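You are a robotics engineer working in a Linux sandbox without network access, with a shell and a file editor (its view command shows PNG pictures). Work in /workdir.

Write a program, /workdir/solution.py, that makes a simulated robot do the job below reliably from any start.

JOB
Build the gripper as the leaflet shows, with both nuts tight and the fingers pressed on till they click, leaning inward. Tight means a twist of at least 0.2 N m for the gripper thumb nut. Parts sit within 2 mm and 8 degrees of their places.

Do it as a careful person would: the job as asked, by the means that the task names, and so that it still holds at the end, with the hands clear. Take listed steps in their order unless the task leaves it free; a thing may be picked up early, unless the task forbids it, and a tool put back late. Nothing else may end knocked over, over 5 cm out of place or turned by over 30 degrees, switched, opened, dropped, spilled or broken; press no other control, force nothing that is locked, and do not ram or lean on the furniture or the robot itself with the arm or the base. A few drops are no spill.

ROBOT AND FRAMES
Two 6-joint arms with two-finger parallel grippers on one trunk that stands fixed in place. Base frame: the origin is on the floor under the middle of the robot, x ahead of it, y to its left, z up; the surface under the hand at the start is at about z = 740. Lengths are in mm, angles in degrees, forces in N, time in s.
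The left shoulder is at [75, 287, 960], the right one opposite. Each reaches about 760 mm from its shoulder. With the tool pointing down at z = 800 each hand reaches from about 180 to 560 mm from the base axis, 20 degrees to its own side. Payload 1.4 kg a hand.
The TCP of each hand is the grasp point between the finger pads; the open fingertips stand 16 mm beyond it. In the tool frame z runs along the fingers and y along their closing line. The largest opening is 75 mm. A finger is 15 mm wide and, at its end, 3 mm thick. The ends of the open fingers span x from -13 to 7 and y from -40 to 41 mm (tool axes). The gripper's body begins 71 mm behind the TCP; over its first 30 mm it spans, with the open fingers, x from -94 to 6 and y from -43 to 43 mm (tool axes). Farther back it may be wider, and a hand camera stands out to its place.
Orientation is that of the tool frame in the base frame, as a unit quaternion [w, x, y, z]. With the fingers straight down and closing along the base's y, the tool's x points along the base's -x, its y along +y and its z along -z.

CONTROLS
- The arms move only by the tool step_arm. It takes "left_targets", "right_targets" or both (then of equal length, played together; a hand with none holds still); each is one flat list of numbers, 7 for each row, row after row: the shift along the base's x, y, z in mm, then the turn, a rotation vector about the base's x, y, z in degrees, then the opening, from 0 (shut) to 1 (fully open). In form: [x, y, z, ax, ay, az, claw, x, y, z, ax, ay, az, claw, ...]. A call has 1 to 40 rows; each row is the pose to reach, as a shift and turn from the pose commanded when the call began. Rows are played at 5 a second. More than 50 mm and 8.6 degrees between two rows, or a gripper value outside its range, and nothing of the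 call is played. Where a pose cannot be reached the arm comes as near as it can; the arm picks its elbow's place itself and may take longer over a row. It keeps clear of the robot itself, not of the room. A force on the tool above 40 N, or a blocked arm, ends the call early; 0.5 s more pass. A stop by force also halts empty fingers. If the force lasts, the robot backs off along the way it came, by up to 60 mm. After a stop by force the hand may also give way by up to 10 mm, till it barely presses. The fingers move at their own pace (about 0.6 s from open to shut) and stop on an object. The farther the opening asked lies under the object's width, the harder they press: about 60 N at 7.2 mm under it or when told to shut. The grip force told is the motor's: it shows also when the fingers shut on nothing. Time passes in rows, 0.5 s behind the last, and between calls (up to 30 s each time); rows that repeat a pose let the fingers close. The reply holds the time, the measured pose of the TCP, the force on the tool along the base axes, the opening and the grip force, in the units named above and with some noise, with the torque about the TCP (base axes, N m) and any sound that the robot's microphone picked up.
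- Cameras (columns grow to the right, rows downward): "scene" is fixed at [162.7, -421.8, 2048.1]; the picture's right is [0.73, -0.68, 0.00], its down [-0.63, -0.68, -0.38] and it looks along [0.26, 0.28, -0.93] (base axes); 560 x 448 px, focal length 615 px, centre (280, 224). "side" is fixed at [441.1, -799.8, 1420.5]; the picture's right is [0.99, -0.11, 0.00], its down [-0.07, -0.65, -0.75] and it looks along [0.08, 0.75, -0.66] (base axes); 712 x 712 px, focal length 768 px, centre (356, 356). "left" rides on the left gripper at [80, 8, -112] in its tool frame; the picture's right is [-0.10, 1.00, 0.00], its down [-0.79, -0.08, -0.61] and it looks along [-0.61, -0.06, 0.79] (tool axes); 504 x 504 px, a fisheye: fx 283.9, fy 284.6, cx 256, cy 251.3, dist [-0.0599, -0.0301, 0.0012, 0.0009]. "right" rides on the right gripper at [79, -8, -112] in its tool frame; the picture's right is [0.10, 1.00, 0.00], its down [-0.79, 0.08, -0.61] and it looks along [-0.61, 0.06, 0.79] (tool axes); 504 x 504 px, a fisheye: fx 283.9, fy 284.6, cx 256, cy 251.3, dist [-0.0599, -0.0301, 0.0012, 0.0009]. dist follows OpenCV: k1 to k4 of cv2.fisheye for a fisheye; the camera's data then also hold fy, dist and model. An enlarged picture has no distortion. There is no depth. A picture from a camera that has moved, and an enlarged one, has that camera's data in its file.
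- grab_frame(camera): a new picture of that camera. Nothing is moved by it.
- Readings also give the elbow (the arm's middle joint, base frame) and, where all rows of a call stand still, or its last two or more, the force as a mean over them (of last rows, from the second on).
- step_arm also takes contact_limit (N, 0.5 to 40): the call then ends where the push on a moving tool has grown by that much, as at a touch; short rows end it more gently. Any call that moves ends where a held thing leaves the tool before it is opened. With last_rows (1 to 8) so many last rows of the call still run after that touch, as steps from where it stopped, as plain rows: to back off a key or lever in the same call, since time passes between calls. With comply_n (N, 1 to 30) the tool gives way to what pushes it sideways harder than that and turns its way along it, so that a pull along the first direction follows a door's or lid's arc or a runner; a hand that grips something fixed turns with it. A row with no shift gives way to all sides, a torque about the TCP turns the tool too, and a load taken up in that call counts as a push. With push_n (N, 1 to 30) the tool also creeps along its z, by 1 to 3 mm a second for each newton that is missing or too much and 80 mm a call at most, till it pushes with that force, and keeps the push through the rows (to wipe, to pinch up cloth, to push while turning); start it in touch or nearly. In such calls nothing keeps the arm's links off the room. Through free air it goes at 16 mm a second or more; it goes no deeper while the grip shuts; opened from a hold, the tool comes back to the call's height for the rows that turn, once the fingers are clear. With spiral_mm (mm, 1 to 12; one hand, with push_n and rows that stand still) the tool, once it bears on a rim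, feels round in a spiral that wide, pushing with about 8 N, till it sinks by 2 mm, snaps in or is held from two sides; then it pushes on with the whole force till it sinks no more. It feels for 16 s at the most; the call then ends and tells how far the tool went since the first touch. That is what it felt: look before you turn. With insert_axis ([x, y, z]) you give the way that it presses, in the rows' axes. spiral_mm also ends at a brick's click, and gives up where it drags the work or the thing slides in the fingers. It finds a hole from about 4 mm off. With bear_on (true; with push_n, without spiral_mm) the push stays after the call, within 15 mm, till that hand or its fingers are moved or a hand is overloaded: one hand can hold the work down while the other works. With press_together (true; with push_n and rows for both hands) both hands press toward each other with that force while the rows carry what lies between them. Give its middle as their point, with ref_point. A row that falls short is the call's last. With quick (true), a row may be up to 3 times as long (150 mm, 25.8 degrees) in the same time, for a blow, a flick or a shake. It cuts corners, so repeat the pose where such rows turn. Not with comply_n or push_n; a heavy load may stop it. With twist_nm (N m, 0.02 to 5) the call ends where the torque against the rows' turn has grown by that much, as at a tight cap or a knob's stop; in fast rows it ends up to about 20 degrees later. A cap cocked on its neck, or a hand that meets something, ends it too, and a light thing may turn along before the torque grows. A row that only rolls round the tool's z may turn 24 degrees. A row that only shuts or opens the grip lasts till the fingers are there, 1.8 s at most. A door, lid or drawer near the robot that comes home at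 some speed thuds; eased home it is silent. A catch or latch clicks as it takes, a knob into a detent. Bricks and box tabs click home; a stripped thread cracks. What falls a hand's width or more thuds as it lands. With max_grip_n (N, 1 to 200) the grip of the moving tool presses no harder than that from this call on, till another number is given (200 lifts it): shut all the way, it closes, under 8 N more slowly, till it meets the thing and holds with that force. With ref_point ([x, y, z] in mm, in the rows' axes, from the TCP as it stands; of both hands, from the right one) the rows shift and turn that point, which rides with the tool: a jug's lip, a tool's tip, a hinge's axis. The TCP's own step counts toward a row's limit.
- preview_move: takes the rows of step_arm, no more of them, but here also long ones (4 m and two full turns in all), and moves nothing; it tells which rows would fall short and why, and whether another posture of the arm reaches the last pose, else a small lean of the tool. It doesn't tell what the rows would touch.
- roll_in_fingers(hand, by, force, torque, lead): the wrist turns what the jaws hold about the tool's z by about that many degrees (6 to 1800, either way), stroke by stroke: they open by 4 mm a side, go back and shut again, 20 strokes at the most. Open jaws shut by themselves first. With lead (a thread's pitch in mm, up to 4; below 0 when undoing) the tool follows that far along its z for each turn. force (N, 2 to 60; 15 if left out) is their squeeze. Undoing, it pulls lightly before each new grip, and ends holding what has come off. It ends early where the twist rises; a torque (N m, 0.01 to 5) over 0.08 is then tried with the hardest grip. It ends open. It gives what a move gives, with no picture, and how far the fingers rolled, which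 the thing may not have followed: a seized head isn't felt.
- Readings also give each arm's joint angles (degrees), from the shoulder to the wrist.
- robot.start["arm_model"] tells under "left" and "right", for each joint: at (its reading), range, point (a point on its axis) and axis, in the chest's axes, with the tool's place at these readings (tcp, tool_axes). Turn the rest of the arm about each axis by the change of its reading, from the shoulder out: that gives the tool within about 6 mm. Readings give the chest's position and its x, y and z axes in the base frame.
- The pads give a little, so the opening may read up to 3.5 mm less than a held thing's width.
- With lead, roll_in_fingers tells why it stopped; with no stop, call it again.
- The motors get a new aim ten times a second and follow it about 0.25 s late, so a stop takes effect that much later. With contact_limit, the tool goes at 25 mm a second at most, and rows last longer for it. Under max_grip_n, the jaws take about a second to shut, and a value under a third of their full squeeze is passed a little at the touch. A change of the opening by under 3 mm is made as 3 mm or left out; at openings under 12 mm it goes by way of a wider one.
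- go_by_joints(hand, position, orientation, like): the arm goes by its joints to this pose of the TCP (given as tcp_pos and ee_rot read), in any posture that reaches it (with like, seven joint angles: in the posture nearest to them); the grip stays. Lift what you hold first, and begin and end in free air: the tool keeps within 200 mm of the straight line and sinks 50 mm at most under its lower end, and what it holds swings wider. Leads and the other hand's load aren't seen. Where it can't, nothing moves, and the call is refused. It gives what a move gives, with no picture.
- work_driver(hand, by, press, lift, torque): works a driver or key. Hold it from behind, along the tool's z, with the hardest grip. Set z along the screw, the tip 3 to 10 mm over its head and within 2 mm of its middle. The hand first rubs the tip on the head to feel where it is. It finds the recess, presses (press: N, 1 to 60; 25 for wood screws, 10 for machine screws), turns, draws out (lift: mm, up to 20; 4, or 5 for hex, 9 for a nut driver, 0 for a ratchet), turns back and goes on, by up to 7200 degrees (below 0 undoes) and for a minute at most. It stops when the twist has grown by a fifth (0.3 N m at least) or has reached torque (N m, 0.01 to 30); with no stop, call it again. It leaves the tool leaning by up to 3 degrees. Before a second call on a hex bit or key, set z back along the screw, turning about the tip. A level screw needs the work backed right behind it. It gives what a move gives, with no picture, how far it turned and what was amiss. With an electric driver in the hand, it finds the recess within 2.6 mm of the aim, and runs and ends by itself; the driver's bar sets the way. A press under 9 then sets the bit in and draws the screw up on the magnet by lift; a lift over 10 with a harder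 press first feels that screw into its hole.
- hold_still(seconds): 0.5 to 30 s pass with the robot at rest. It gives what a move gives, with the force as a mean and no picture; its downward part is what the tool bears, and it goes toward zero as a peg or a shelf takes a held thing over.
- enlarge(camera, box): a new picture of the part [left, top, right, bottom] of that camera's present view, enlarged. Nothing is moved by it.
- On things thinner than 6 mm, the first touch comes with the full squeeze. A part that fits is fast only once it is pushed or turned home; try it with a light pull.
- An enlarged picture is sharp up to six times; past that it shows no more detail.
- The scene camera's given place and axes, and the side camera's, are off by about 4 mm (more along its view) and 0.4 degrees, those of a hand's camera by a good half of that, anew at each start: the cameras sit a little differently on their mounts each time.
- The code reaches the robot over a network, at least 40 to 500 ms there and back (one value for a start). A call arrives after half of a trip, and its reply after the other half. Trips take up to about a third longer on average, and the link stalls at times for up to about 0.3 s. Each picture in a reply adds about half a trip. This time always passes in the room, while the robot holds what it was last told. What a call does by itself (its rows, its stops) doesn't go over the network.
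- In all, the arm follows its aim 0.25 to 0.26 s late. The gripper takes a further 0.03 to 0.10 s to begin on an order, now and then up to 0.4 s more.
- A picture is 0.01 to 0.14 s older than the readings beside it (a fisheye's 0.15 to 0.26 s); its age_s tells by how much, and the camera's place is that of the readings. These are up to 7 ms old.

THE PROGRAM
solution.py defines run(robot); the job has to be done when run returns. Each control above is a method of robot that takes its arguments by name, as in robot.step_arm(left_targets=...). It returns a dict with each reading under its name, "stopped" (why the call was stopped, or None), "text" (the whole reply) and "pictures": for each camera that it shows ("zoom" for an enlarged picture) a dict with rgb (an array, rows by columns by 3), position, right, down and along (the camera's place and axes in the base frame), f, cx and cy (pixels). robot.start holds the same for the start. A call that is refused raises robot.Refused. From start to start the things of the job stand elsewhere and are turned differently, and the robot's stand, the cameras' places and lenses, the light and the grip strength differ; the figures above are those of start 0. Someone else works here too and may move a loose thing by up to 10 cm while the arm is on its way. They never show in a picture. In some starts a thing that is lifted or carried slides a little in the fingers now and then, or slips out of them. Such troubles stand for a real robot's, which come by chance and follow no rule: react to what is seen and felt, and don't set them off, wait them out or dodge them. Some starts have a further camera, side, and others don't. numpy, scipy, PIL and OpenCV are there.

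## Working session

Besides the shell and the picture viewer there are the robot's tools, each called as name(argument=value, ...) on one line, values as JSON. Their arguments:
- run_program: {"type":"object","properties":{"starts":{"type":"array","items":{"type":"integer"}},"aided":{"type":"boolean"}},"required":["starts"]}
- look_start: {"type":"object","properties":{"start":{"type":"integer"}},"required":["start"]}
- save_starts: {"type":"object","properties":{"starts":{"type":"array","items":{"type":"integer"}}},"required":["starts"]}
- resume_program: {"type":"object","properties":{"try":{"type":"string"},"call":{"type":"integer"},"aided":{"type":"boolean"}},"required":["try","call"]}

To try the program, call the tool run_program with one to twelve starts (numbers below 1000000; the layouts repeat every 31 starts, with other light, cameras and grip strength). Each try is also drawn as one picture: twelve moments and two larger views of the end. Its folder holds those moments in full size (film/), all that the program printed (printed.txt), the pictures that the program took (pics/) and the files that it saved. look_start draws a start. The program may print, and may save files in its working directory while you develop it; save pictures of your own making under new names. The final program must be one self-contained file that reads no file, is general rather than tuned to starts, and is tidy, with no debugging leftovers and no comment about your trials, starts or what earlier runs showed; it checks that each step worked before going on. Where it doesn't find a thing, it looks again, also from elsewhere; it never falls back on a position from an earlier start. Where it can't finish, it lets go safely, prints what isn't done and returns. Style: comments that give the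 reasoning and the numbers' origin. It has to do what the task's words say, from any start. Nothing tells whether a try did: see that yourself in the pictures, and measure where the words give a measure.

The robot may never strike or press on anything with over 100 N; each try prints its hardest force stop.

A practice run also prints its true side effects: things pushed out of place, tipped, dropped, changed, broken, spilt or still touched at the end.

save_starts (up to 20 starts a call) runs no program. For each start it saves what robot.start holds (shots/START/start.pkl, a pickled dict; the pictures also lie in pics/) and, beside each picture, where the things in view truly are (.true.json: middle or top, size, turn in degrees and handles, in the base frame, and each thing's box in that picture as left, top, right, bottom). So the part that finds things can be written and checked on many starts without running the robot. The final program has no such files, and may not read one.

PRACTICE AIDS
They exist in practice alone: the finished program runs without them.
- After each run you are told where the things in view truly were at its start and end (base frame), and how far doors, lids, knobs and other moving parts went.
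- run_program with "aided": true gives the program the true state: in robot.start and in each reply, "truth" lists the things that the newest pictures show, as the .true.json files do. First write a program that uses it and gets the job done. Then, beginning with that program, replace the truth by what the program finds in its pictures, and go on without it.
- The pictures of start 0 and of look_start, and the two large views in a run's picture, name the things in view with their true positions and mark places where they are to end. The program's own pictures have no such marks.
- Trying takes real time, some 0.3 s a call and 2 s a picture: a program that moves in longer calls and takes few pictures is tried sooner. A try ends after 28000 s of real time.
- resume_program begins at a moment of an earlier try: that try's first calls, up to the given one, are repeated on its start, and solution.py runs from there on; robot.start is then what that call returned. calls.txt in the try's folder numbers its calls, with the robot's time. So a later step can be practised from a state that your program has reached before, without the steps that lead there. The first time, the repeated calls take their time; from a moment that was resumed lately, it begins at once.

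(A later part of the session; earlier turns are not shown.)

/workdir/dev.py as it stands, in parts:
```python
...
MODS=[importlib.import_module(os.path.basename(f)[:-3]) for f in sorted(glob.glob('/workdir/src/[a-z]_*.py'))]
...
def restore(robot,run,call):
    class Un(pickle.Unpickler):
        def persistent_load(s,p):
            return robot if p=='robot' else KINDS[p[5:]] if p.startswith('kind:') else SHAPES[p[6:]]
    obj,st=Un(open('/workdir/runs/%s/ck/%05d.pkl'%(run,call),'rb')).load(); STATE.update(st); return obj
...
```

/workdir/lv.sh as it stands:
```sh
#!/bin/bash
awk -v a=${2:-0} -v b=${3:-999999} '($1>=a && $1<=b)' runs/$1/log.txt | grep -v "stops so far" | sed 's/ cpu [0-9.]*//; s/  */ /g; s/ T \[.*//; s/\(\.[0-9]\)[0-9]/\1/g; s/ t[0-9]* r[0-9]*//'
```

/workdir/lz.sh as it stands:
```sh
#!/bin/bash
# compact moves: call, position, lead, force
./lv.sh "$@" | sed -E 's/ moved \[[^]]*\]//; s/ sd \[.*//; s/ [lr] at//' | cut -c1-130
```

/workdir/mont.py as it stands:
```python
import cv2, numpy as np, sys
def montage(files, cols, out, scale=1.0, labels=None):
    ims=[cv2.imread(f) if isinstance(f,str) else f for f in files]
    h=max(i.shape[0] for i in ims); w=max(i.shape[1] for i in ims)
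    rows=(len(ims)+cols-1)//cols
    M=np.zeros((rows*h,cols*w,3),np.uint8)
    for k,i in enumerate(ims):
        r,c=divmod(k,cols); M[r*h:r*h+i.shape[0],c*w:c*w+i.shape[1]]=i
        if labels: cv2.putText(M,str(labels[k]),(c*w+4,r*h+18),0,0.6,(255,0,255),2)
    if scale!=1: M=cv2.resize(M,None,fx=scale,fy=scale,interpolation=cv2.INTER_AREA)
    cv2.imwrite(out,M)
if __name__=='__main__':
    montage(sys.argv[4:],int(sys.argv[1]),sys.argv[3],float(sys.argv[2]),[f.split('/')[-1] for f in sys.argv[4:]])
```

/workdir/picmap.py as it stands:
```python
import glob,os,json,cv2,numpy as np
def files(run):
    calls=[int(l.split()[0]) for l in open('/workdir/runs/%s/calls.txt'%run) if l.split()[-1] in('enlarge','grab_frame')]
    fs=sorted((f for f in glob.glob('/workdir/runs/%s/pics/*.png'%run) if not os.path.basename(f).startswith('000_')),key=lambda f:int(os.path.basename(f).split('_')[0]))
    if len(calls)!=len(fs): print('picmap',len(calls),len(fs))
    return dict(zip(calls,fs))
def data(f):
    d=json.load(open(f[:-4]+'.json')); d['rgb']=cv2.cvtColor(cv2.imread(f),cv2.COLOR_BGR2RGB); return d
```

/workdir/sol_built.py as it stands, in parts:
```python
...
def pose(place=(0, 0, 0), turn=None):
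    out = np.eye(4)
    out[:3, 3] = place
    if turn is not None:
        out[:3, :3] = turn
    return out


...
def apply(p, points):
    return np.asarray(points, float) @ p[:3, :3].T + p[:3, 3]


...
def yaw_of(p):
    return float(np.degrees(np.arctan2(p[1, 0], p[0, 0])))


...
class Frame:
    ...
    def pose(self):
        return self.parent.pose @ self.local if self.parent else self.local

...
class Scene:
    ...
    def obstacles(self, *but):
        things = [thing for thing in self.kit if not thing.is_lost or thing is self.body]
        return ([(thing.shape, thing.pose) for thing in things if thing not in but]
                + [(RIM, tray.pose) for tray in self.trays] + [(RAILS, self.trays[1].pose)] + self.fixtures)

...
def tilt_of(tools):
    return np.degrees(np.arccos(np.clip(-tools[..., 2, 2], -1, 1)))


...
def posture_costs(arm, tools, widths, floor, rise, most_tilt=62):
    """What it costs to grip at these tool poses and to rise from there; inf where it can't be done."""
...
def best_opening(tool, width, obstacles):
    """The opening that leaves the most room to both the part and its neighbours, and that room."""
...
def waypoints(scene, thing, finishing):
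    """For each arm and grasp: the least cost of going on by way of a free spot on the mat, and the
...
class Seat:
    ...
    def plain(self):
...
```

```bash
cd /workdir; ./lz.sh 035_start1014 1255 1303 | cut -c1-160 | grep -v "aim+" | head -70; echo ------; ./lz.sh 035_start1010 1245 1293 | cut -c1-180 | head -90
```

```text
1259 m301 body +9 q 0.6 n 207 d [0.9 -0.5 0.3 0.0 -0.0 -0.6]
1259 m302 nut +0 q 0.7 n 87 d [0.0 0.1 0.2 0.0 0.0 0.0]
1259 NUT END [0.0 -0.0 -7.6] 2408.7 body [314.8 -7.4] 80.5
1259 CHECKPOINT 1259 step 11 finger 1
1259 PLAN finger right cost 20.0 width 6.0 goal None tilt 40.0 50.0
1262 m303 finger +0 q 0.0 n 267 NONE d [0.0 0.0 0.0 0.0 0.0 0.0]
1262 TROUBLE the finger isn't where it was
1262 CHECKPOINT 1262 trouble
1269 patch light 45064.0 [442.7 -120.3 744.0]
1269 patch light 154.0 [251.4 -114.4 744.0]
1271 m304 tray +0 q 0.7 n 451 d [0.0 0.0 0.0 0.0 0.0 -0.0]
1272 m305 tray +0 q 0.0 n 451 NONE d [0.0 0.0 0.0 0.0 0.0 0.0]
1273 m306 body +10 q 0.6 n 281 d [-0.0 0.0 0.3 -0.0 0.0 0.0]
1274 m307 finger +0 q 0.0 n 269 NONE d [0.0 0.0 0.0 0.0 0.0 0.0]
1275 m308 tip +0 q 0.0 n 68 NONE d [0.0 0.0 0.0 0.0 0.0 0.0]
1276 m309 tip +0 q 0.0 n 68 NONE d [0.0 0.0 0.0 0.0 0.0 0.0]
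1278 m310 tray +0 q 0.2 n 362 NONE d [0.0 0.0 0.0 0.0 0.0 0.0]
1280 m311 tray +0 q 0.6 n 489 d [2.8 -11.2 6.2 0.2 0.1 0.1]
1291 patch light 61504.0 [455.1 -158.4 744.0]
1291 patch light 23047.0 [538.6 596.1 744.0]
1291 patch light 19392.0 [271.4 671.4 744.0]
1291 patch light 462.0 [287.2 -58.9 744.0]
1292 hyp finger 0.6 0.3 190 [292.2 -20.7 824.0] [0.0 1.0 0.0] -7.2
1292 hyp finger 0.6 0.3 190 [286.6 -19.2 824.0] [0.0 1.0 0.0] 0.0
1292 hyp finger 0.6 0.2 145 [285.2 -73.6 824.0] [0.0 1.0 0.0] -168.1
1292 hyp finger 0.6 0.2 191 [294.4 -27.4 824.0] [0.0 -1.0 0.0] 148.5
1292 hyp finger 0.6 0.3 229 [294.3 -20.8 822.8] [0.9 0.0 0.1] 74.2
1292 hyp finger 0.5 0.3 305 [284.2 -73.9 829.5] [-0.9 0.0 -0.3] -93.3
1292 hyp finger 0.5 0.3 286 [284.0 -74.5 822.8] [0.9 0.0 0.1] -93.9
1292 hyp finger 0.5 0.3 323 [295.3 -22.3 829.5] [-0.9 0.0 -0.3] 73.7
1292 hyp finger 0.5 0.4 161 [278.6 -73.4 824.0] [0.0 -1.0 0.0] -25.8
1292 hyp finger 0.5 0.2 177 [272.4 -69.6 824.0] [0.0 -1.0 0.0] -38.2
1292 hyp finger 0.5 0.3 185 [286.8 -42.5 814.0] [0.0 0.0 1.0] -81.5
1292 hyp finger 0.5 0.2 185 [290.2 -41.4 814.0] [0.0 0.0 1.0] 0.0
1292 hyp finger 0.5 0.2 185 [288.3 -41.6 814.0] [0.0 0.0 1.0] 12.3
1292 hyp finger 0.5 0.3 208 [287.4 -41.1 814.0] [0.0 0.0 1.0] 86.6
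1292 hyp finger 0.5 0.2 205 [287.1 -42.6 814.0] [0.0 0.0 1.0] 30.9
1292 hyp finger 0.5 0.2 185 [289.2 -43.3 814.0] [0.0 0.0 1.0] -19.6
1292 patch orange 587.0 [262.8 -135.2 744.0]
1293 hyp tip 0.9 0.6 140 [274.9 -129.5 746.5] [1.0 0.0 0.0] 22.5
1293 hyp tip 0.9 0.6 130 [250.8 -140.9 746.5] [1.0 0.0 0.0] -150.0
1293 hyp tip 0.8 0.6 62 [251.0 -139.2 750.5] [0.0 1.0 0.0] 112.5
1293 hyp tip 0.8 0.5 67 [274.9 -129.5 750.5] [0.0 1.0 0.0] -67.5
1293 hyp tip 0.8 0.6 38 [261.9 -133.9 740.0] [0.0 0.0 1.0] 120.0
1293 hyp tip 0.8 0.3 78 [261.9 -133.9 766.0] [-0.0 0.0 -1.0] -60.0
1293 hyp tip 0.7 0.6 38 [262.9 -132.9 740.0] [0.0 0.0 1.0] 90.0
1293 hyp tip 0.7 0.3 78 [262.9 -132.9 766.0] [-0.0 0.0 -1.0] -90.0
1293 hyp tip 0.7 0.3 120 [271.8 -143.8 746.5] [1.0 0.0 0.0] -45.0
1293 hyp tip 0.7 0.4 142 [254.4 -123.8 746.5] [1.0 0.0 0.0] 127.5
1293 hyp tip 0.7 0.4 142 [252.8 -126.3 746.5] [1.0 0.0 0.0] 142.5
1293 hyp tip 0.7 0.3 120 [268.9 -146.0 746.5] [1.0 0.0 0.0] -60.0
1293 patch orange 433.0 [351.3 -122.4 744.0]
1294 hyp tip 0.9 0.7 59 [338.7 -127.1 750.5] [0.0 1.0 0.0] 120.0
1294 hyp tip 0.9 0.8 55 [360.9 -113.6 750.5] [0.0 1.0 0.0] -52.5
1294 hyp tip 0.8 0.8 31 [349.8 -121.1 740.0] [0.0 0.0 1.0] 112.5
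1294 hyp tip 0.8 0.2 77 [349.8 -121.1 766.0] [-0.0 0.0 -1.0] -67.5
1294 hyp tip 0.8 0.8 31 [349.8 -121.1 740.0] [0.0 0.0 1.0] 135.0
1294 hyp tip 0.8 0.2 71 [349.8 -121.1 766.0] [-0.0 0.0 -1.0] -45.0
1294 hyp tip 0.7 0.4 128 [340.7 -129.6 746.5] [1.0 0.0 0.0] -142.5
1294 hyp tip 0.7 0.4 140 [362.9 -116.1 746.5] [1.0 0.0 0.0] 30.0
1294 m312 tip +0 q 0.6 n 130 d [0.0 0.0 0.0 -0.0 0.0 -0.0]
1294 FOUND tip 1.1 [250.9 -140.4 746.5] [1.0 0.0 -0.0] 36.0
1294 m313 tip +0 q 0.7 n 31 d [2.5 1.7 -0.0 -0.0 -0.0 -0.3]
1294 FOUND tip 1.3 [354.6 -118.1 740.0] [-0.0 0.0 1.0] 119.8
1300 patch light 101697.0 [450.4 648.4 744.0]
1300 patch light 61119.0 [461.2 -154.1 744.0]
1302 patch light 57332.0 [451.6 -168.1 744.0]
1302 patch light 677.0 [286.6 -169.2 744.0]
1303 hyp finger 0.6 0.2 308 [322.8 -138.7 748.8] [0.9 0.0 0.1] 43.3
1303 hyp finger 0.6 0.3 318 [322.3 -145.7 755.5] [-0.9 0.0 -0.3] 36.5
------
1245 m295 finger +0 q 0.5 n 255 d [-0.0 -0.3 -0.1 -0.0 0.0 -0.0]
1246 [540.5 -166.1 769.7] aim+ [1.1 -0.2 -2.3] lead [-1.6 -0.8 -6.2] p 0.0 w 33.2 F [-2.7 -0.6 1.6]
1247 [539.9 -166.2 768.4] aim+ [-0.4 -0.5 -2.1] lead [-1.5 -1.0 -7.1] p 1.4 w 33.2 F [0.6 0.1 1.1]
1248 [539.9 -166.3 767.1] aim+ [-0.1 -0.5 -1.2] lead [-1.6 -1.4 -7.1] p 1.1 w 33.2 F [-0.5 -0.6 1.5]
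1249 [539.7 -166.4 766.5] aim+ [-1.8 -0.9 -0.2] lead [-3.3 -2.0 -6.7] p 0.0 w 33.2 F [-0.1 -0.2 1.0]
1250 [538.6 -166.8 763.8] aim+ [1.8 0.0 -1.3] lead [-0.3 -1.8 -5.4] p 0.0 w 33.2 F [-5.0 -1.0 1.4]
1251 [538.8 -166.7 764.9] aim+ [3.4 1.7 9.2] lead [2.5 0.0 2.3] p 0.0 w 33.2 F [2.9 0.6 -0.5]
1252 [538.8 -166.7 764.9] aim+ [0.0 0.0 0.0] lead [2.5 -0.0 2.3] p 0.0 w 18.2 F [-0.6 0.3 0.5]
1253 [536.8 -167.3 765.5] aim+ [0.5 0.0 6.6] lead [5.1 0.6 8.2] p 0.0 w 18.2 F [-2.0 -0.6 -1.1]
1254 [535.8 -167.6 768.5] aim+ [1.0 -0.1 9.3] lead [6.9 0.3 13.8] p 0.0 w 18.2 F [-0.7 0.3 -2.8]
1255 [542.3 -165.9 789.4] aim+ [1.2 0.1 14.3] lead [1.5 -0.6 7.6] p 0.0 w 18.2 F [7.4 2.6 -3.7]
1256 [534.4 -168.3 792.0] aim+ [-3.6 -0.8 5.7] lead [5.8 0.6 10.4] p 0.0 w 18.2 F [4.7 1.2 -3.0]
1257 m296 finger +0 held q 0.5 n 222 d [0.4 0.6 0.3 -1.0 0.6 1.0]
1258 STOP stopped in row 9 (right hand): the held thing left the tool; the commanded pose is now the measured one
1258 [503.2 -112.7 801.8] aim+ [-37.1 56.4 1.3] lead [0.0 0.0 0.0] p 0.0 w 0.0 F [-0.1 0.3 -0.9]
1258 TROUBLE it slipped out of the fingers
1258 CHECKPOINT 1258 trouble
1259 [503.2 -112.7 801.8] aim+ [0.0 0.0 0.0] lead [-0.0 0.1 0.0] p 0.0 w 0.0 F [-0.2 0.4 -0.3]
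1260 [503.2 -112.8 801.9] aim+ [0.0 0.0 0.0] lead [-0.1 0.3 -0.0] p 0.0 w 30.1 F [0.3 0.9 0.0]
1261 [503.2 -112.6 801.9] aim+ [0.0 0.0 0.0] lead [-0.2 0.4 -0.0] p 0.0 w 42.0 F [-0.8 0.1 -0.3]
1262 [501.5 -113.3 802.6] aim+ [0.7 0.1 9.0] lead [2.3 1.1 8.2] p 0.0 w 42.0 F [-2.4 -0.2 -1.9]
1263 [502.6 -112.9 811.4] aim+ [0.8 0.0 9.2] lead [2.0 1.4 9.0] p 0.0 w 42.0 F [10.2 4.7 -1.7]
1264 [504.9 -111.9 822.1] aim+ [0.3 -0.5 8.4] lead [0.0 0.3 7.0] p 0.0 w 42.0 F [6.3 1.9 -1.0]
1265 [500.4 -113.7 899.3] aim+ [-2.0 -2.7 80.2] lead [2.2 0.3 9.4] p 0.0 w 42.0 F [-0.7 -0.3 -2.2]
1266 [500.6 -113.5 901.2] aim+ [0.0 0.0 0.0] lead [2.0 0.1 7.6] p 0.0 w 74.9 F [-2.2 0.5 -2.3]
1267 patch light 965.0 [511.2 -84.8 744.0]
1268 hyp finger 0.7 0.2 310 [481.5 -89.9 750.0] [0.0 -1.0 0.0] -100.0
1268 hyp finger 0.7 0.5 319 [482.1 -94.2 755.5] [-0.9 0.0 -0.3] -173.8
1268 hyp finger 0.7 0.2 319 [484.4 -89.3 750.0] [0.0 1.0 0.0] 99.0
1268 hyp finger 0.6 0.3 308 [481.5 -87.6 748.8] [0.9 0.0 0.1] 179.4
1268 hyp finger 0.6 0.1 281 [528.4 -100.7 750.0] [0.0 -1.0 0.0] 55.7
1268 hyp finger 0.6 0.2 282 [529.8 -88.5 750.0] [0.0 1.0 0.0] -81.5
1268 hyp finger 0.6 0.2 287 [533.1 -87.1 755.5] [-0.9 0.0 -0.3] -0.5
1268 hyp finger 0.6 0.2 281 [532.5 -90.6 748.8] [0.9 0.0 0.1] -7.2
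1268 hyp finger 0.6 0.2 281 [530.4 -98.2 748.8] [0.9 0.0 0.1] -19.6
1268 hyp finger 0.5 0.2 266 [501.5 -90.7 740.0] [0.0 0.0 1.0] 92.8
1268 patch light 133.0 [283.4 194.5 744.0]
1268 patch light 117.0 [666.6 -64.2 744.0]
1268 patch light 82.0 [526.8 80.1 744.0]
1268 m297 finger +0 q 0.6 n 319 d [-0.2 -0.2 -0.2 -0.0 0.0 -0.1]
1268 FOUND finger 0.9 [483.0 -93.2 755.4] [-0.9 0.0 -0.3] -174.6
1270 [240.3 -449.1 988.7] aim+ [-265.0 -319.8 89.2] lead [-3.8 1.6 1.3] p 0.0 w 74.9 F [2.6 -2.0 0.2]
1271 m298 tray +0 q 0.8 n 452 d [0.0 -0.0 -0.0 0.0 -0.0 -0.0]
1272 m299 tray +0 q 0.7 n 453 d [0.0 0.0 0.0 -0.0 0.0 0.0]
1273 m300 body +11 q 0.7 n 232 d [-0.5 0.4 0.5 -0.0 -0.0 0.1]
1274 m301 finger +0 q 0.6 n 326 d [-0.4 1.2 0.0 -0.0 -0.0 0.2]
1275 m302 tip +0 q 0.8 n 68 d [-0.0 -0.1 -0.0 0.0 0.0 0.0]
1276 m303 tip +0 q 0.8 n 68 d [-1.2 1.0 -0.0 0.0 0.0 -1.6]
1276 TROUBLE neither hand can take the finger
1276 CHECKPOINT 1276 trouble
1277 m304 tray +0 q 0.8 n 452 d [0.0 -0.0 -0.0 0.0 -0.0 -0.0]
1278 m305 tray +0 q 0.7 n 453 d [0.0 0.0 0.0 -0.0 0.0 0.0]
1279 m306 body +11 q 0.7 n 233 d [-0.0 -0.0 0.1 -0.0 -0.0 0.0]
1280 m307 tip +0 q 0.8 n 68 d [-0.0 -0.0 -0.0 0.0 0.0 0.0]
1281 m308 tip +0 q 0.8 n 68 d [0.0 0.0 -0.0 0.0 0.0 -0.0]
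1290 patch light 3267.0 [252.6 -22.1 744.0]
1291 hyp finger 0.6 0.2 328 [227.0 -29.9 829.0] [-0.9 0.0 -0.3] -136.6
1291 hyp finger 0.6 0.2 221 [225.6 -31.1 822.3] [0.9 0.0 0.1] -137.2
1291 hyp finger 0.6 0.3 328 [266.1 6.0 829.0] [-0.9 0.0 -0.3] 42.7
1291 hyp finger 0.6 0.2 221 [268.8 5.6 822.3] [0.9 0.0 0.1] 37.1
1291 hyp finger 0.5 0.2 292 [226.3 -19.6 829.0] [-0.9 0.0 -0.3] 129.4
1291 hyp finger 0.5 0.2 148 [242.6 -19.3 823.5] [0.0 1.0 0.0] 148.5
1291 hyp finger 0.5 0.2 184 [225.8 -18.3 822.3] [0.9 0.0 0.1] 129.9
1291 hyp finger 0.5 0.2 282 [239.7 -48.8 829.0] [-0.9 0.0 -0.3] -105.7
1291 hyp finger 0.5 0.1 197 [239.4 -51.1 822.3] [0.9 0.0 0.1] -106.2
1291 hyp finger 0.5 0.2 184 [262.4 -58.3 822.3] [0.9 0.0 0.1] -44.3
1291 hyp finger 0.5 0.1 180 [237.1 -18.6 823.5] [0.0 -1.0 0.0] -56.7
1291 hyp finger 0.5 0.2 292 [261.1 -56.9 829.0] [-0.9 0.0 -0.3] -43.8
1291 hyp finger 0.5 0.2 175 [266.8 6.8 823.5] [0.0 1.0 0.0] -44.3
1291 hyp finger 0.5 0.3 136 [225.3 -18.2 823.5] [0.0 1.0 0.0] 43.3
1291 hyp finger 0.5 0.1 286 [232.4 -40.5 829.0] [-0.9 0.0 -0.3] -173.8
1291 hyp finger 0.5 0.1 184 [225.5 -21.6 822.3] [0.9 0.0 0.1] 160.9
1291 patch light 990.0 [510.8 -89.3 744.0]
1292 hyp finger 0.8 0.5 240 [480.7 -91.6 748.8] [0.9 0.0 0.1] -174.3
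1292 hyp finger 0.8 0.6 326 [483.2 -91.8 755.5] [-0.9 0.0 -0.3] -173.8
1292 hyp finger 0.7 0.3 208 [489.6 -89.9 750.0] [0.0 -1.0 0.0] -93.9
1292 hyp finger 0.7 0.3 245 [535.4 -89.6 755.5] [-0.9 0.0 -0.3] -0.5
1292 hyp finger 0.7 0.4 200 [499.9 -89.4 740.0] [0.0 0.0 1.0] 179.4
1292 hyp finger 0.7 0.3 190 [481.8 -93.3 750.0] [0.0 1.0 0.0] 105.2
1292 hyp finger 0.7 0.3 292 [533.9 -89.4 748.8] [0.9 0.0 0.1] 0.0
1292 hyp finger 0.7 0.3 186 [532.7 -81.1 750.0] [0.0 1.0 0.0] -62.9
1292 hyp finger 0.7 0.2 173 [532.7 -91.5 750.0] [0.0 -1.0 0.0] 74.2
1292 hyp finger 0.7 0.3 211 [500.8 -92.4 740.0] [0.0 0.0 1.0] -93.9
1292 hyp finger 0.7 0.3 185 [533.9 -88.7 750.0] [0.0 -1.0 0.0] 86.6
1292 hyp finger 0.6 0.3 193 [533.9 -87.2 750.0] [0.0 1.0 0.0] -81.5
1292 hyp finger 0.6 0.4 185 [500.1 -89.4 740.0] [0.0 0.0 1.0] 0.0
1292 m309 finger +0 q 0.6 n 326 d [-0.1 0.0 0.0 -0.0 0.0 0.0]
1292 FOUND finger 1.0 [482.5 -91.6 755.5] [-0.9 -0.0 -0.3] -174.1
1292 TROUBLE neither hand can take the finger
1292 CHECKPOINT 1292 trouble
```

```bash
cd /workdir; cat src/g_arm.py; cat dev.py
```

```text
from f_belief import *
# ---------------------------------------------------------------------------------------------
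# An arm: where its tool truly is, and how to get it to a true pose in spite of soft joints
# ---------------------------------------------------------------------------------------------
class Trouble(Exception):
    """A step went wrong and has to be begun anew."""


class Slipped(Trouble):
    pass


class Stopped(Trouble):
    pass


def take_picture(robot, camera, box=None):
    if box is None:
        return Picture(robot.grab_frame(camera=camera)["pictures"][camera])
    return Picture(robot.enlarge(camera=camera, box=[float(round(v)) for v in box])["pictures"]["zoom"])


class Onlooker:
    """A camera that is fixed in the room."""

    def __init__(self, robot, name, belief):
        self.robot, self.name, self.lens = robot, name, Picture(robot.start["pictures"][name])
        self.camera = Frame(belief, None, self.lens.told, doubts(4, 4, 8, 0.4, 0.4, 0.4))

    def shoot(self, box=None):
        return take_picture(self.robot, self.name, box)

    def zoom(self, points):
        size = self.lens.size
        pixels = self.lens.project(apply(inv(self.camera.pose), points))
        half = size / 2 * np.clip((np.ptp(pixels, axis=0) / size).max(), 1 / 6, 1)
        middle = np.clip((pixels.min(0) + pixels.max(0)) / 2, half, size - half)
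        return self.shoot(np.r_[middle - half, middle + half])

    def tiles(self, points):
        """Pictures that together show these points with some 1.5 pixels to the mm."""
        ahead = apply(inv(self.camera.pose), points)
        pixels = self.lens.project(ahead)
        pixels = pixels[self.lens.shows(pixels, 0)]
        size = self.lens.size / np.clip(1.5 * np.median(ahead[:, 2]) / self.lens.focal[0], 1, 6)
        first = np.minimum(pixels.min(0), self.lens.size - size)
        last = np.maximum(pixels.max(0) - size, first)
        counts = np.ceil((last - first) / (0.94 * size)).astype(int) + 1
        corners = np.array(list(product(*map(np.linspace, first, last, counts))))
        return [self.shoot(np.r_[corner, corner + size]) for corner in corners
                if np.all((pixels >= corner) & (pixels <= corner + size), 1).any()]


WANDER = 0.04         # degrees: what the model of the flaws leaves unexplained in a joint
PLAY = 0.15           # degrees: the usual backlash to either side
# Friction holds a joint till its aim leads by a good deal more than these degrees, to either side;
# then it jumps by some 0.4 degrees, which for the elbow is 3 mm at the tool.
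STICKING = np.array([0.06, 0.65, 0.2, 0.22, 0.1, 0.18])
STRAIGHTEST = 22.0    # the least that the elbow is to read; it is straight at 14 degrees
ROW_MM, ROW_DEGREES = 30.0, 7.0      # well within what a row may take
# The robot keeps its hands off its stand. As preview_move tells, that acts like a block that ends
# at this x and z, and like these balls round the hand: x, y, z in the tool frame, and radius.
STAND_X, STAND_Z = 174.0, 857.0
PARK_RADIUS = 230.0
JAW_POINT = np.array([PAD_X, 0, JAW_END])
HAND_BALLS = np.array([[-44, 0, -80, 58], [0, 0, 0, 28], [85, 0, -120, 10], [-44, 0, -165, 23]])


class Arm:
    def __init__(self, robot, hand, belief):
        self.robot, self.hand, self.belief = robot, hand, belief
        self.chain = Chain(robot.start, hand)
        self.side = 1 if hand == "left" else -1
        # The flaws, sized from camera views in many postures: each link is off by a millimetre or
        # two, each joint's zero by some degrees, and each joint sags under load and has backlash.
        links = [block_diag(doubts(1.3, 1.3, 1.3), doubts(0.3, 0.3, 0.3) + 3 ** 2 * np.outer(a, a))
                 for a in self.chain.axes]
        self.span = belief.add(block_diag(*links, doubts(1, 1, 1, 0.3, 0.3, 0.3),
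                                          doubts(0.01, 0.1, 0.1, 0.4, 0.4, 0.4), doubts(*[PLAY] * 6)))
        self.wander = belief.add(doubts(*[WANDER] * 6))
        self.lens = Picture(robot.start["pictures"][hand])
        self.mount = inv(self.chain.tool) @ self.lens.told
        self.camera = Frame(belief, self, self.mount, doubts(2.5, 2.5, 4, 0.3, 0.3, 0.3))
        self.is_calibrated = False
        self.q, self.aim = self.chain.at.copy(), self.chain.at.copy()
        self.slack = np.zeros(6)      # where each joint lies in its backlash, from -1 to 1
        self.width = self.opening = min(robot.start[hand + "_width"], MOST_OPENING)
        self.wound = np.zeros(6)      # where each joint's aim lies within STICKING
        self.pressed, self.free, self.deepest = 0.0, self.lead, np.inf
        self.held_width, self.load, self.point = None, 0.0, JAW_POINT
        self.is_adrift = False        # after a stop the robot's aim is known only roughly
        self.shyness = 20.0           # mm kept from the stand: the readings are off by that much
        self.reply, self.heard = robot.start, []
        self.set_park(0.0)

    def set_park(self, aside):
        """It waits over the mat, with the hand so many mm to the outside of its shoulder."""
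        turn = rot(Z * self.side * np.degrees(np.arcsin(aside / PARK_RADIUS)))
        self.parked = pose(self.chain.shoulder * [1, 1, 0] + turn @ [PARK_RADIUS, 0, 990], turn @ rot(Y * 180))

    # ----- where the tool truly is

    def torques(self, q):
        """Gravity's torque on each joint in N m, from a rough guess of the links' masses in kg."""
        links = self.chain.links(q)
        at = [link[:3, 3] / 1000 for link in links]
        masses = [(1, (at[1] + at[2]) / 2, 1.5), (2, (at[2] + at[3]) / 2, 1.0), (3, at[4], 0.5),
                  (4, at[5], 0.4), (5, apply(links[6], [-44, 0, -90]) / 1000, 0.8), (5, at[6], self.load)]
        moments = np.array([sum(kg * (where - at[j]) for last, where, kg in masses if last >= j)
                            for j in range(6)])
        axes = np.array([link[:3, :3] @ axis for link, axis in zip(links, self.chain.axes)])
        return np.sum(np.cross(moments, -9.81 * Z) * axes, 1)

    def links(self, q):
        flaws = self.belief.mean[self.span].reshape(9, 6)
        extra = flaws[7] * self.torques(q) + flaws[8] * self.slack + self.belief.mean[self.wander]
        return self.chain.links(q + extra, flaws[:7])

    @property
    def pose(self):
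        return self.links(self.q)[-1]

    def rates(self, at):
        links, back = self.links(self.q), inv(at)
        joints = self.chain.jacobian(links, at)
        out = np.zeros((6, len(self.belief.mean)))
        out[:, self.span] = np.hstack([carried(back @ link) for link in links]
                                      + [joints * self.torques(self.q), joints * self.slack])
        out[:, self.wander] = joints
        return out

    @property
    def offsets(self):
        """By how many degrees the joints truly stand beyond their readings."""
        return self.chain.inverse(self.pose)[0] - self.q

    def joints_for(self, tool):
        """The readings at which the tool is truly at that pose, or as near as the arm gets."""
        q = self.chain.inverse(tool)[0] - self.offsets
        low, high = (self.chain.limits + [1.5, -1.5]).T
        low[2] = STRAIGHTEST
        q, is_free = np.clip(q, low, high), np.ones(6, bool)
        for _ in range(6):
            links = self.links(q)
            rates = self.chain.jacobian(links, links[-1]) * is_free
            miss = gap(np.eye(4), inv(links[-1]) @ tool)
            wanted = q + np.linalg.solve(rates.T @ rates + 0.001 * np.eye(6), rates.T @ miss)
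            q = np.clip(wanted, low, high)
            is_free &= q == wanted
        return q

    def strain(self, tools, offsets=None):
        """A cost for tool poses near the stand or the end of a joint or of the reach; inf beyond."""
        q, bend = self.chain.inverse(tools)
        offsets = self.offsets if offsets is None else offsets
        q, bend = q - offsets, np.minimum(bend, bend - offsets[2])
        room = np.minimum(q - self.chain.limits[:, 0], self.chain.limits[:, 1] - q).min(-1)
        balls = tools[..., ::2, :3] @ HAND_BALLS[:, :3].T + tools[..., ::2, 3:] - [[STAND_X], [STAND_Z]]
        spare = (np.linalg.norm(np.maximum(balls, 0), axis=-2) - HAND_BALLS[:, 3]).min(-1) - self.shyness
        cost = (np.maximum(34 - bend, 0) + np.maximum(14 - room, 0) + np.maximum(20 - spare, 0)) / 3
        # Folded up tighter than 135 degrees, the hand nears the arm's own base.
        # A hand with its wrist takes up some 105 mm to all sides of its TCP.
        apart = np.linalg.norm(tools[..., :2, 3] - self.other.parked[:2, 3], axis=-1)
        return np.where((bend > 16) & (bend < 135) & (room > 5) & (spare > 0) & (apart > 230), cost, np.inf)

    def take_joints(self, q):
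        change = q - self.q
        self.q = q
        self.slack = np.clip(self.slack - change / PLAY, -1, 1)
        kept = np.exp(-np.abs(change) / 6 - norm(change) / 30)
        self.belief.fade(self.wander, kept, doubts(*WANDER * np.sqrt(1 - kept ** 2)))

    def read(self, reply):
        """The joint angles come rounded to 0.1 degree; the TCP's reading makes them finer."""
        self.reply, self.width = reply, reply[self.hand + "_width"]
        self.heard += [line for line in reply["text"].splitlines() if line.startswith("heard")]
        w, x, y, z = reply[self.hand + "_ee_rot"]
        told = pose(reply[self.hand + "_tcp_pos"], Rotation.from_quat([x, y, z, w]).as_matrix())
        q = np.array(reply[self.hand + "_joint angles"], float)[JOINTS]
        links = self.chain.links(q)
        weights = 1 / np.array([0.08, 0.08, 0.08, 0.05, 0.05, 0.05])
        rates = self.chain.jacobian(links, links[-1]) * weights[:, None]
        miss = gap(np.eye(4), inv(links[-1]) @ told) * weights
        self.take_joints(q + np.linalg.solve(rates.T @ rates + np.eye(6) / 0.04 ** 2, rates.T @ miss))

    @property
    def force(self):
        return np.array(self.reply[self.hand + "_wrist_force"])

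    @property
    def twist(self):
        """The torque on the tool about the upright."""
        return self.reply[self.hand + "_wrist_torque"][2]

    def shoot(self, box=None):
        picture = take_picture(self.robot, self.hand, box)
        q, bend = self.chain.inverse(picture.told @ inv(self.mount))
        if bend > 20:
            self.take_joints(q)
        return picture

    def zoom(self, points):
        """A picture that is filled by these points of the room. From row 345 down the camera sees
        only its own hand, and near its rim the lens gives no enlargement."""
        size = self.lens.size
        pixels = np.clip(self.lens.project(apply(inv(self.camera.pose), points)), 60, (size[0] - 60, 345))
        half = np.clip(np.ptp(pixels, axis=0).max() / 2 + 14, 42, 190)
        middle = np.clip((pixels.min(0) + pixels.max(0)) / 2, half + 40, size - half - 40)
        return self.shoot(np.r_[middle - half, middle + half])

    # ----- moving

    def play(self, aims, opening=None, pace=1.0, rest=0, **options):
        """Leads the joints' aim through these, in rows as long as pace allows, and rests some rows."""
        if opening is not None:
            self.opening = float(np.clip(opening, 0, MOST_OPENING))
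        path = [self.aim]
        for aim in aims:
            start = path[-1]
            tools = [self.chain.forward(start + (aim - start) * s) for s in (0, 0.25, 0.5, 0.75, 1)]
            longest = max(max(norm(g[:3]) / ROW_MM, norm(g[3:]) / ROW_DEGREES)
                          for g in map(gap, tools, tools[1:]))
            count = max(1, int(np.ceil(4 * longest / pace)))
            path += [start + (aim - start) * (k + 1) / count for k in range(count)]
        path = path[1:] + path[-1:] * rest
        if pace > 1:
            options["quick"] = True
        for first in range(0, len(path), 40):
            rows, origin = path[first:first + 40], self.chain.forward(self.aim)
            for change in np.diff([self.aim, *rows], axis=0):
                self.wound = np.clip(self.wound + change, -STICKING, STICKING)
            targets = [float(v) for q in rows
                       for v in (*gap(origin, self.chain.forward(q)), self.opening / MOST_OPENING)]
            self.read(self.robot.step_arm(**{self.hand + "_targets": targets}, **options))
            is_short = "out of reach" in self.reply["text"]
            self.aim = rows[-1]
            if self.reply["stopped"] or is_short:
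                self.aim, self.wound, self.is_adrift = self.q.copy(), np.zeros(6), True
            self.pressed, self.free, self.deepest = 0.0, self.lead, np.inf
            # The pads give by up to 3.5 mm.
            if self.held_width and self.width < max(self.held_width - 5, self.held_width / 4):
                raise Slipped("it slipped out of the fingers")
            if self.reply["stopped"]:
                raise Stopped(f"the {self.hand} arm was stopped: {self.reply['stopped']}")
            if is_short:
                self.shyness += 10
                raise Trouble(f"the {self.hand} arm doesn't reach there")

    def renew_aim(self):
        """go_by_joints takes a pose of the room, so after it the robot's aim is known again."""
        aim = self.aim if self.load else self.q
        tool = self.chain.forward(aim)
        x, y, z, w = Rotation.from_matrix(tool[:3, :3]).as_quat().tolist()
        try:
            self.read(self.robot.go_by_joints(hand=self.hand, position=tool[:3, 3].tolist(),
                                              orientation=[w, x, y, z], like=np.insert(aim, 2, 0).tolist()))
        except self.robot.Refused:
            return
        self.aim, self.is_adrift = aim, bool(self.reply["stopped"])

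    def follow(self, tools, **options):
        """Moves the aim as the tool would have to move, which keeps the lead that the joints'
        friction takes up."""
        self.play([self.aim + self.joints_for(tool) - self.q for tool in tools], **options)

    def glide(self, tool, **options):
        """To a true pose along a straight line."""
        start = self.pose
        way = gap(start, tool)
        count = int(np.ceil(max(norm(way[:3]) / 12, norm(way[3:]) / 5, 1)))
        self.follow([moved(start, way * (k + 1) / count) for k in range(count)], **options)

    @property
    def pitch_axis(self):
        return self.links(self.q)[1][:3, :3] @ self.chain.axes[1]

    def miss(self, tool, way=Z):
        """What is left to a pose, at the jaws' ends or the held thing's foot: how far down against
        that way, and the rest. Turns under 0.3 degrees are let be: the wrist sticks that much."""
        miss = gap(self.pose @ pose(self.point), tool @ pose(self.point))
        left = -miss[2] / way[2]
        return left, np.r_[miss[:3] + left * way, miss[3:] - np.clip(miss[3:], -0.3, 0.3)]

    @property
    def height(self):
        return apply(self.chain.forward(self.q), self.point)[2]

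    def nudge(self, tool, down, way=Z, give=0.0, gain=0.6):
        """One short step of the aim: so far down, and aside toward that pose. The elbow has the
        roughest jumps, so it gets to its last angle early and then rests, for which the tool's
        pitch may give by so many degrees.

        Force readings drown in the joints' friction, so a touch is told by the aim running ahead:
        pressed counts by how many mm (0.3 to 1.3 N each) since the tool last went down freely."""
        left, aside = self.miss(tool, way)
        links, axis = self.links(self.q), np.r_[way, 0, 0, 0]
        to_joints = np.linalg.inv(self.chain.jacobian(links, pose(apply(links[-1], self.point))))
        step = to_joints @ (aside * np.repeat([gain, min(gain, 0.4)], 3) - down * axis)
        if give:
            pitching = to_joints[:, 3:] @ self.pitch_axis
            whole = to_joints[2] @ (aside - left * axis)
            spared = abs(pitching[2]) * give * (0.4 if left > 8 else 1)
            elbow = (whole - np.clip(whole, -spared, spared)) * np.clip(abs(down) / max(left - 8, 1), 0.4, 0.9)
            elbow = np.clip(elbow, np.clip(STRAIGHTEST + 2 - self.q[2], -2.5, 0), 2.5)
            step += pitching * np.clip((elbow - step[2]) / pitching[2], -3, 3)
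        pressed, free, deepest = self.pressed, self.free, min(self.deepest, self.height)
        # A joint that is to turn back first has to be led across its sticking.
        self.play([self.aim + step + (np.abs(step) > 0.03) * (np.sign(step) * STICKING - self.wound)])
        pressed += down - 2 * max(deepest - self.height, 0)
        if pressed > 0:
            self.pressed, self.free, self.deepest = pressed, free, min(deepest, self.height)

    @property
    def gain(self):
        """A tool that bears on something doesn't follow sideways, and would jump once it is freed."""
        return 0.6 * np.clip(1.5 - self.pressed / 6, 0, 1)

    def approach(self, tool, height, within, way=Z, give=1.0):
        """Down through free air to that height over a pose, steering by the readings. It keeps
        higher while it is off."""
        idle = 0
        for _ in range(30):
            left, aside = self.miss(tool, way)
            left, turn = left - height, np.cross(aside[3:], self.pitch_axis)
            off = max(norm(aside[:3]), 0.7 * norm(turn))
            if left < 1.0 and off < within + 0.3 * max(idle - 2, 0):
                return
            if self.pressed > 18 or idle > 10:
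                break
            down = np.clip(min(0.6 * left + 0.6, left - 0.5 * (off - within)), 0, 8 if self.pressed < 6 else 2.5)
            # A joint that sticks needs more and more.
            self.nudge(tool, down, way, give, max(self.gain, 0.3) + 0.15 * min(idle, 3))
            idle += left < 1.0
        self.ease()
        raise Trouble(f"something is in the {self.hand} hand's way")

    def lower(self, tool, patience, step=1.5, play=0.0, way=Z, give=1.0):
        """Goes down to a pose in short steps, or till the tool is pressed on something by patience
        mm, and tells if it is. It doesn't steer against misses smaller than play."""
        while self.pressed < patience:
            left, aside = self.miss(tool, way)
            if left < 0.5:
                return False
            gain = self.gain * max(0.0, 1 - play / max(norm(aside[:3]), 1e-9))
            self.nudge(tool, min(step, max(1.5, 0.5 * left)), way, give, gain)
        return True

    def wiggle(self):
        """Rubs a tool that bears on something to and fro in all directions, wider and wider, so that
        it may find an opening. Friction takes up much of each stroke. Tells how far it sank."""
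        tool, height = self.pose, self.height
        ends = [rot(Z * 205 * k) @ X * reach for k, reach in enumerate((0, *np.linspace(3, 10, 9), 0))]
        shifts = np.vstack([np.linspace(a, b, 5)[1:] for a, b in zip(ends, ends[1:])])
        twists = 1.5 * np.sin(np.linspace(0, 6 * np.pi, len(shifts)))
        self.follow([shifted(turned(tool, Z * twist, tool[:3, 3]), shift) for shift, twist in zip(shifts, twists)])
        return height - self.height

    def back_off(self, tool, height):
        """Up till it is that high over a pose."""
        for _ in range(4):
            left = self.miss(tool)[0]
            if left < height:
                self.nudge(shifted(tool, Z * (height + 2)), left - height - 2, give=1)

    def ease(self):
        """Takes back the push that has built up."""
        if self.pressed:
            self.relax(self.free)

    @property
    def lead(self):
        return self.aim - self.q, self.wound

    def relax(self, lead):
        """Gives the joints' aim a lead over their readings that it had before."""
        self.play([self.q + lead[0]])
        self.wound, self.free = lead[1], lead

    def open(self, opening):
        self.held_width, self.load, self.point = None, 0.0, JAW_POINT
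        self.play([self.aim], opening, rest=1, max_grip_n=200)

    def shut(self, force):
        self.play([self.aim], 0, rest=2, max_grip_n=force)

    def settle(self):
        """Unwinds the joints, so that a jolt doesn't make one jump."""
        self.play([self.aim - 1.5 * self.wound])
"""Development harness: logging, overlays, checkpoints."""
import sys, os, time, pickle, traceback
os.environ.setdefault('OMP_NUM_THREADS','1'); os.environ.setdefault('OPENBLAS_NUM_THREADS','1')
sys.path.insert(0,'/workdir/src'); sys.path.insert(0,'/workdir')
import importlib, glob
MODS=[importlib.import_module(os.path.basename(f)[:-3]) for f in sorted(glob.glob('/workdir/src/[a-z]_*.py'))]
globals().update({k:v for k,v in vars(MODS[-1]).items() if not k.startswith('__')})
import truth as TR
cv2.setNumThreads(1)
np.set_printoptions(precision=2,suppress=True,linewidth=200)
STATE={'calls':0,'t0':time.time(),'pic':0,'time':0,'truth':None,'log':None}
def fmt(w):
    if isinstance(w,(float,np.floating)): return '%.2f'%w
    if isinstance(w,np.ndarray): return '['+' '.join('%.2f'%v for v in w.ravel())+']'
    return str(w)
def note(*words):
    if STATE['log'] is None: STATE['log']=open('log.txt','a')
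    STATE['log'].write('%d t%.0f r%.0f '%(STATE['calls'],STATE['time'],time.time()-STATE['t0'])+' '.join(map(fmt,words))+'\n'); STATE['log'].flush()
for m in MODS: m.note=note
class Proxy:
    def __init__(s,robot): s.__dict__['robot']=robot; s.__dict__['start']=robot.start; s.__dict__['Refused']=robot.Refused
    def __getattr__(s,name):
        f=getattr(s.robot,name)
        def call(**k):
            if STATE['calls']>=STATE.get('cap',3000): raise RuntimeError('call cap')
            r=f(**k); STATE['calls']+=1; STATE['time']=r.get('time_s',STATE['time'])
            if r.get('truth'): STATE['truth']=r['truth']
            if name in('step_arm','hold_still'):
                for line in r['text'].split('\n'):
                    if not line.startswith(("stops so far","left_","right_","chest",'time_s','stopped','left joints allow','right joints allow')) and line.strip(): note('  TEXT',line[:260])
            if r.get('stopped'): note('  STOP',r['stopped'])
            return r
        return call
def overlay(picture,where,parts,screens,name,label=''):
    im=cv2.cvtColor(picture.rgb,cv2.COLOR_RGB2BGR).copy(); e=Edges(picture,where,parts,screens)
    if len(e):
        px,_=e.project(where); sure=e.match(where,1.3)[2]
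        for p,s in zip(px,sure): cv2.circle(im,tuple(int(round(v*4)) for v in p),4,(0,255,0) if s>0.3 else (255,0,255),-1,cv2.LINE_AA,2)
    cv2.putText(im,label,(4,im.shape[0]-8),0,0.6,(0,255,255),2)
    os.makedirs('ov',exist_ok=True); cv2.imwrite('ov/%s.jpg'%name,im)
_measure=Scene.measure
def measure(self,camera,pictures,thing,company=(),stray=None,*a,**k):
    before=inv(camera.pose)@thing.pose@pose(thing.shape.middle); t=time.process_time()
    fit=_measure(self,camera,pictures,thing,company,stray,*a,**k)
    after=inv(camera.pose)@thing.pose@pose(thing.shape.middle); STATE['pic']+=1; seems=self.relation(camera,thing)[0]
    R=camera.pose[:3,:3]; g=gap(before,after); g=np.r_[R@g[:3],R@g[3:]]
    rates=self.relation(camera,thing)[1]; Rt=thing.pose[:3,:3]; sd=np.sqrt(np.diag(Rt@rates[:3]@self.belief.cov@rates[:3].T@Rt.T))
    note('  m%d'%STATE['pic'],thing.name,'+%d'%len(company),'held' if isinstance(thing.parent,Arm) else '', 'q %.2f n %d'%(fit.quality,fit.count)+('' if fit else ' NONE'),'d',g,'sd',sd,'sw %.1f%%'%(100*self.belief.mean[thing.swell][0]),'cpu %.1f'%(time.process_time()-t))
    to=inv(camera.pose); parts=[(t.shape,inv(after)@to@t.pose) for t in (thing,*company)]
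    screens=[(t.shape,to@t.pose) for t in self.things if t is not thing and t not in company]
    if isinstance(camera.parent,Arm): screens+=[(s,to@p) for s,p in hand_shapes(camera.parent.pose,camera.parent.width)[:-1]]
    overlay(pictures[0],seems,parts,[(sh,seems@inv(after)@p) for sh,p in screens],'%04d'%STATE['pic'],'%d %s %s'%(STATE['pic'],thing.name,'%.2f'%fit.quality if fit else 'NONE'))
    return fit
Scene.measure=measure
_play=Arm.play
def play(self,*a,**k):
    p_before=self.pressed; p0=self.pose; aim0=self.chain.forward(self.aim)
    try: return _play(self,*a,**k)
    finally:
        with open('joints.txt','a') as f: f.write('%d %d %.2f '%(STATE['calls'],self.side,STATE['time'])+' '.join('%.3f'%v for v in (*self.q,*self.aim,*self.reply[self.hand+'_wrist_force'],*self.reply[self.hand+'_wrist_torque']))+'\n')
        if STATE.get('verbose',True):
            p=self.pose; note('    ',self.hand[0],'at',p[:3,3],'moved',gap(p0,p),'aim+',gap(aim0,self.chain.forward(self.aim))[:3],'lead',gap(self.chain.forward(self.q),self.chain.forward(self.aim))[:3],'p %.1f'%p_before,'w %.1f'%self.width,'F',np.array(self.reply[self.hand+'_wrist_force']),'T',np.array(self.reply[self.hand+'_wrist_torque']))
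Arm.play=play
class Pick(pickle.Pickler):
    def persistent_id(s,o):
        if isinstance(o,Proxy): return 'robot'
        if isinstance(o,Kind): return 'kind:'+o.name
        if isinstance(o,Shape):
            for n,sh in SHAPES.items():
                if sh is o: return 'shape:'+n
def checkpoint(obj,label=''):
    os.makedirs('ck',exist_ok=True)
    with open('ck/%05d.pkl'%STATE['calls'],'wb') as f: Pick(f).dump((obj,{k:STATE[k] for k in('calls','pic','time')}))
    note('CHECKPOINT',STATE['calls'],label)
def restore(robot,run,call):
    class Un(pickle.Unpickler):
        def persistent_load(s,p):
            return robot if p=='robot' else KINDS[p[5:]] if p.startswith('kind:') else SHAPES[p[6:]]
    obj,st=Un(open('/workdir/runs/%s/ck/%05d.pkl'%(run,call),'rb')).load(); STATE.update(st); return obj
def layout_of(robot):
    """Which of the saved layouts this start is (by the arms' start poses)."""
    best=[]
    for t in robot.start['truth']:
        if t['name']=='gripper body': c=np.array(t['centre'])
    for s in range(31):
        b=[t for t in TR.all_truth(s) if t['name']=='gripper body'][0]; best.append(norm(np.array(b['centre'])-c)+abs(wrap(b['yaw']-[t for t in robot.start['truth'] if t['name']=='gripper body'][0]['yaw'])))
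    return int(np.argmin(best))
def true_gap(thing):
    """Nearest true thing of that name against the belief."""
    best=None
    for t in STATE['truth'] or []:
        if TR.NAMES.get(t['name'])==thing.name:
            d=norm(np.array(t['centre'])-apply(thing.pose,thing.shape.middle))
            if best is None or d<best[0]: best=(d,t)
    if best: note('  TRUTH',thing.name,best[1]['centre'],'yaw',best[1]['yaw'],'tilt',best[1]['tilt'],'z',best[1]['foot_top_z'],'belief',apply(thing.pose,thing.shape.middle),'yaw',yaw_of(thing.pose),'tilt',angle_between(thing.pose[:3,2],Z))
def mark(scene,label): checkpoint(scene,label)
for m in MODS: m.mark=mark
def aided_scene(robot):
    sc=Scene(robot); s=layout_of(robot); note('layout',s)
    TR.fill(sc,TR.all_truth(s),0.6,1.0); return sc
def named(sc,name,parent=False): return [t for t in sc.things if t.name==name and (parent is False or t.parent is parent)]
def guarded(f):
    def run(robot):
        try: f(Proxy(robot))
        except Exception as e:
            note('EXC',traceback.format_exc()); print(repr(e)[:200])
        note('END'); print('calls',STATE['calls'],'real %.0f'%(time.time()-STATE['t0']),'cpu %.0f'%time.process_time())
    return run
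```

```bash
cd /workdir; cat > t_plan1010.py <<'E'
from dev import *
import dev
for m in MODS: m.note=lambda *a:None
sc=restore(None,'035_start1010',1292)
th=[t for t in sc.kit if t.name=='finger' and t.parent is None][0]
th.is_lost=False
print(th.pose.round(2)); print([ (t.pose[:3,3].round(1), round(yaw_of(t.pose),1)) for t in sc.trays])
print('corners in tray frame', apply(inv(sc.trays[1].pose)@th.pose, th.shape.corners).min(0), apply(inv(sc.trays[1].pose)@th.pose, th.shape.corners).max(0))
seat=sc.seats['finger',-1]
kind=th.kind
grasps, widths, costs, pinches, firm, _ = kind.grasps
picks=th.pose@grasps
floor=sc.floor(apply(th.pose,th.shape.middle))
picking=np.array([posture_costs(a,picks,widths,floor,25) for a in sc.arms])
print(floor,np.isfinite(picking).sum(1))
goals=[seat.plain@a for a in seat.alikes]
puts=np.array(goals)[:,None]@grasps
putting=np.array([posture_costs(arm, puts, widths, MAT_Z, seat.entry + 15, kind.tilt) for arm in sc.arms])
putting += np.where(firm, tilt_of(puts) / 8, np.inf)
onward,places=waypoints(sc,th,putting.min(1))
for a,g in np.argwhere(np.isfinite(picking)):
    print(a,g,widths[g],round(picking[a,g],1),'tilt',round(float(tilt_of(picks[g]))),best_opening(picks[g],widths[g],sc.obstacles(th)),'onward',onward[a,g].round(1), putting[a,:,g].min().round(1))
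E
python t_plan1010.py; python - <<'E'
import sys; sys.path.insert(0,'/workdir')
import os; os.chdir('/workdir')
from picmap import files
from mont import montage
import cv2
f=files('035_start1010')
ims=[cv2.resize(cv2.imread(f[k]),(600,600)) for k in (1268,1292)]
montage(ims,2,'pics/m.png',1.0)
E
```

```text
[[ -0.35  -0.1    0.93 482.58]
 [ -0.04   0.99   0.1  -91.6 ]
 [ -0.94  -0.    -0.35 755.5 ]
 [  0.     0.     0.     1.  ]]
[(array([550.3, 252.6, 740. ]), -89.0), (array([ 559.1, -239.7,  740. ]), -89.0)]
corners in tray frame [-162.67  -77.95    0.03] [-139.18  -16.33   23.95]
740.0 [0 1]
1 24 20.0 1.5 tilt 9 (np.float64(36.0), 6) onward inf inf
```

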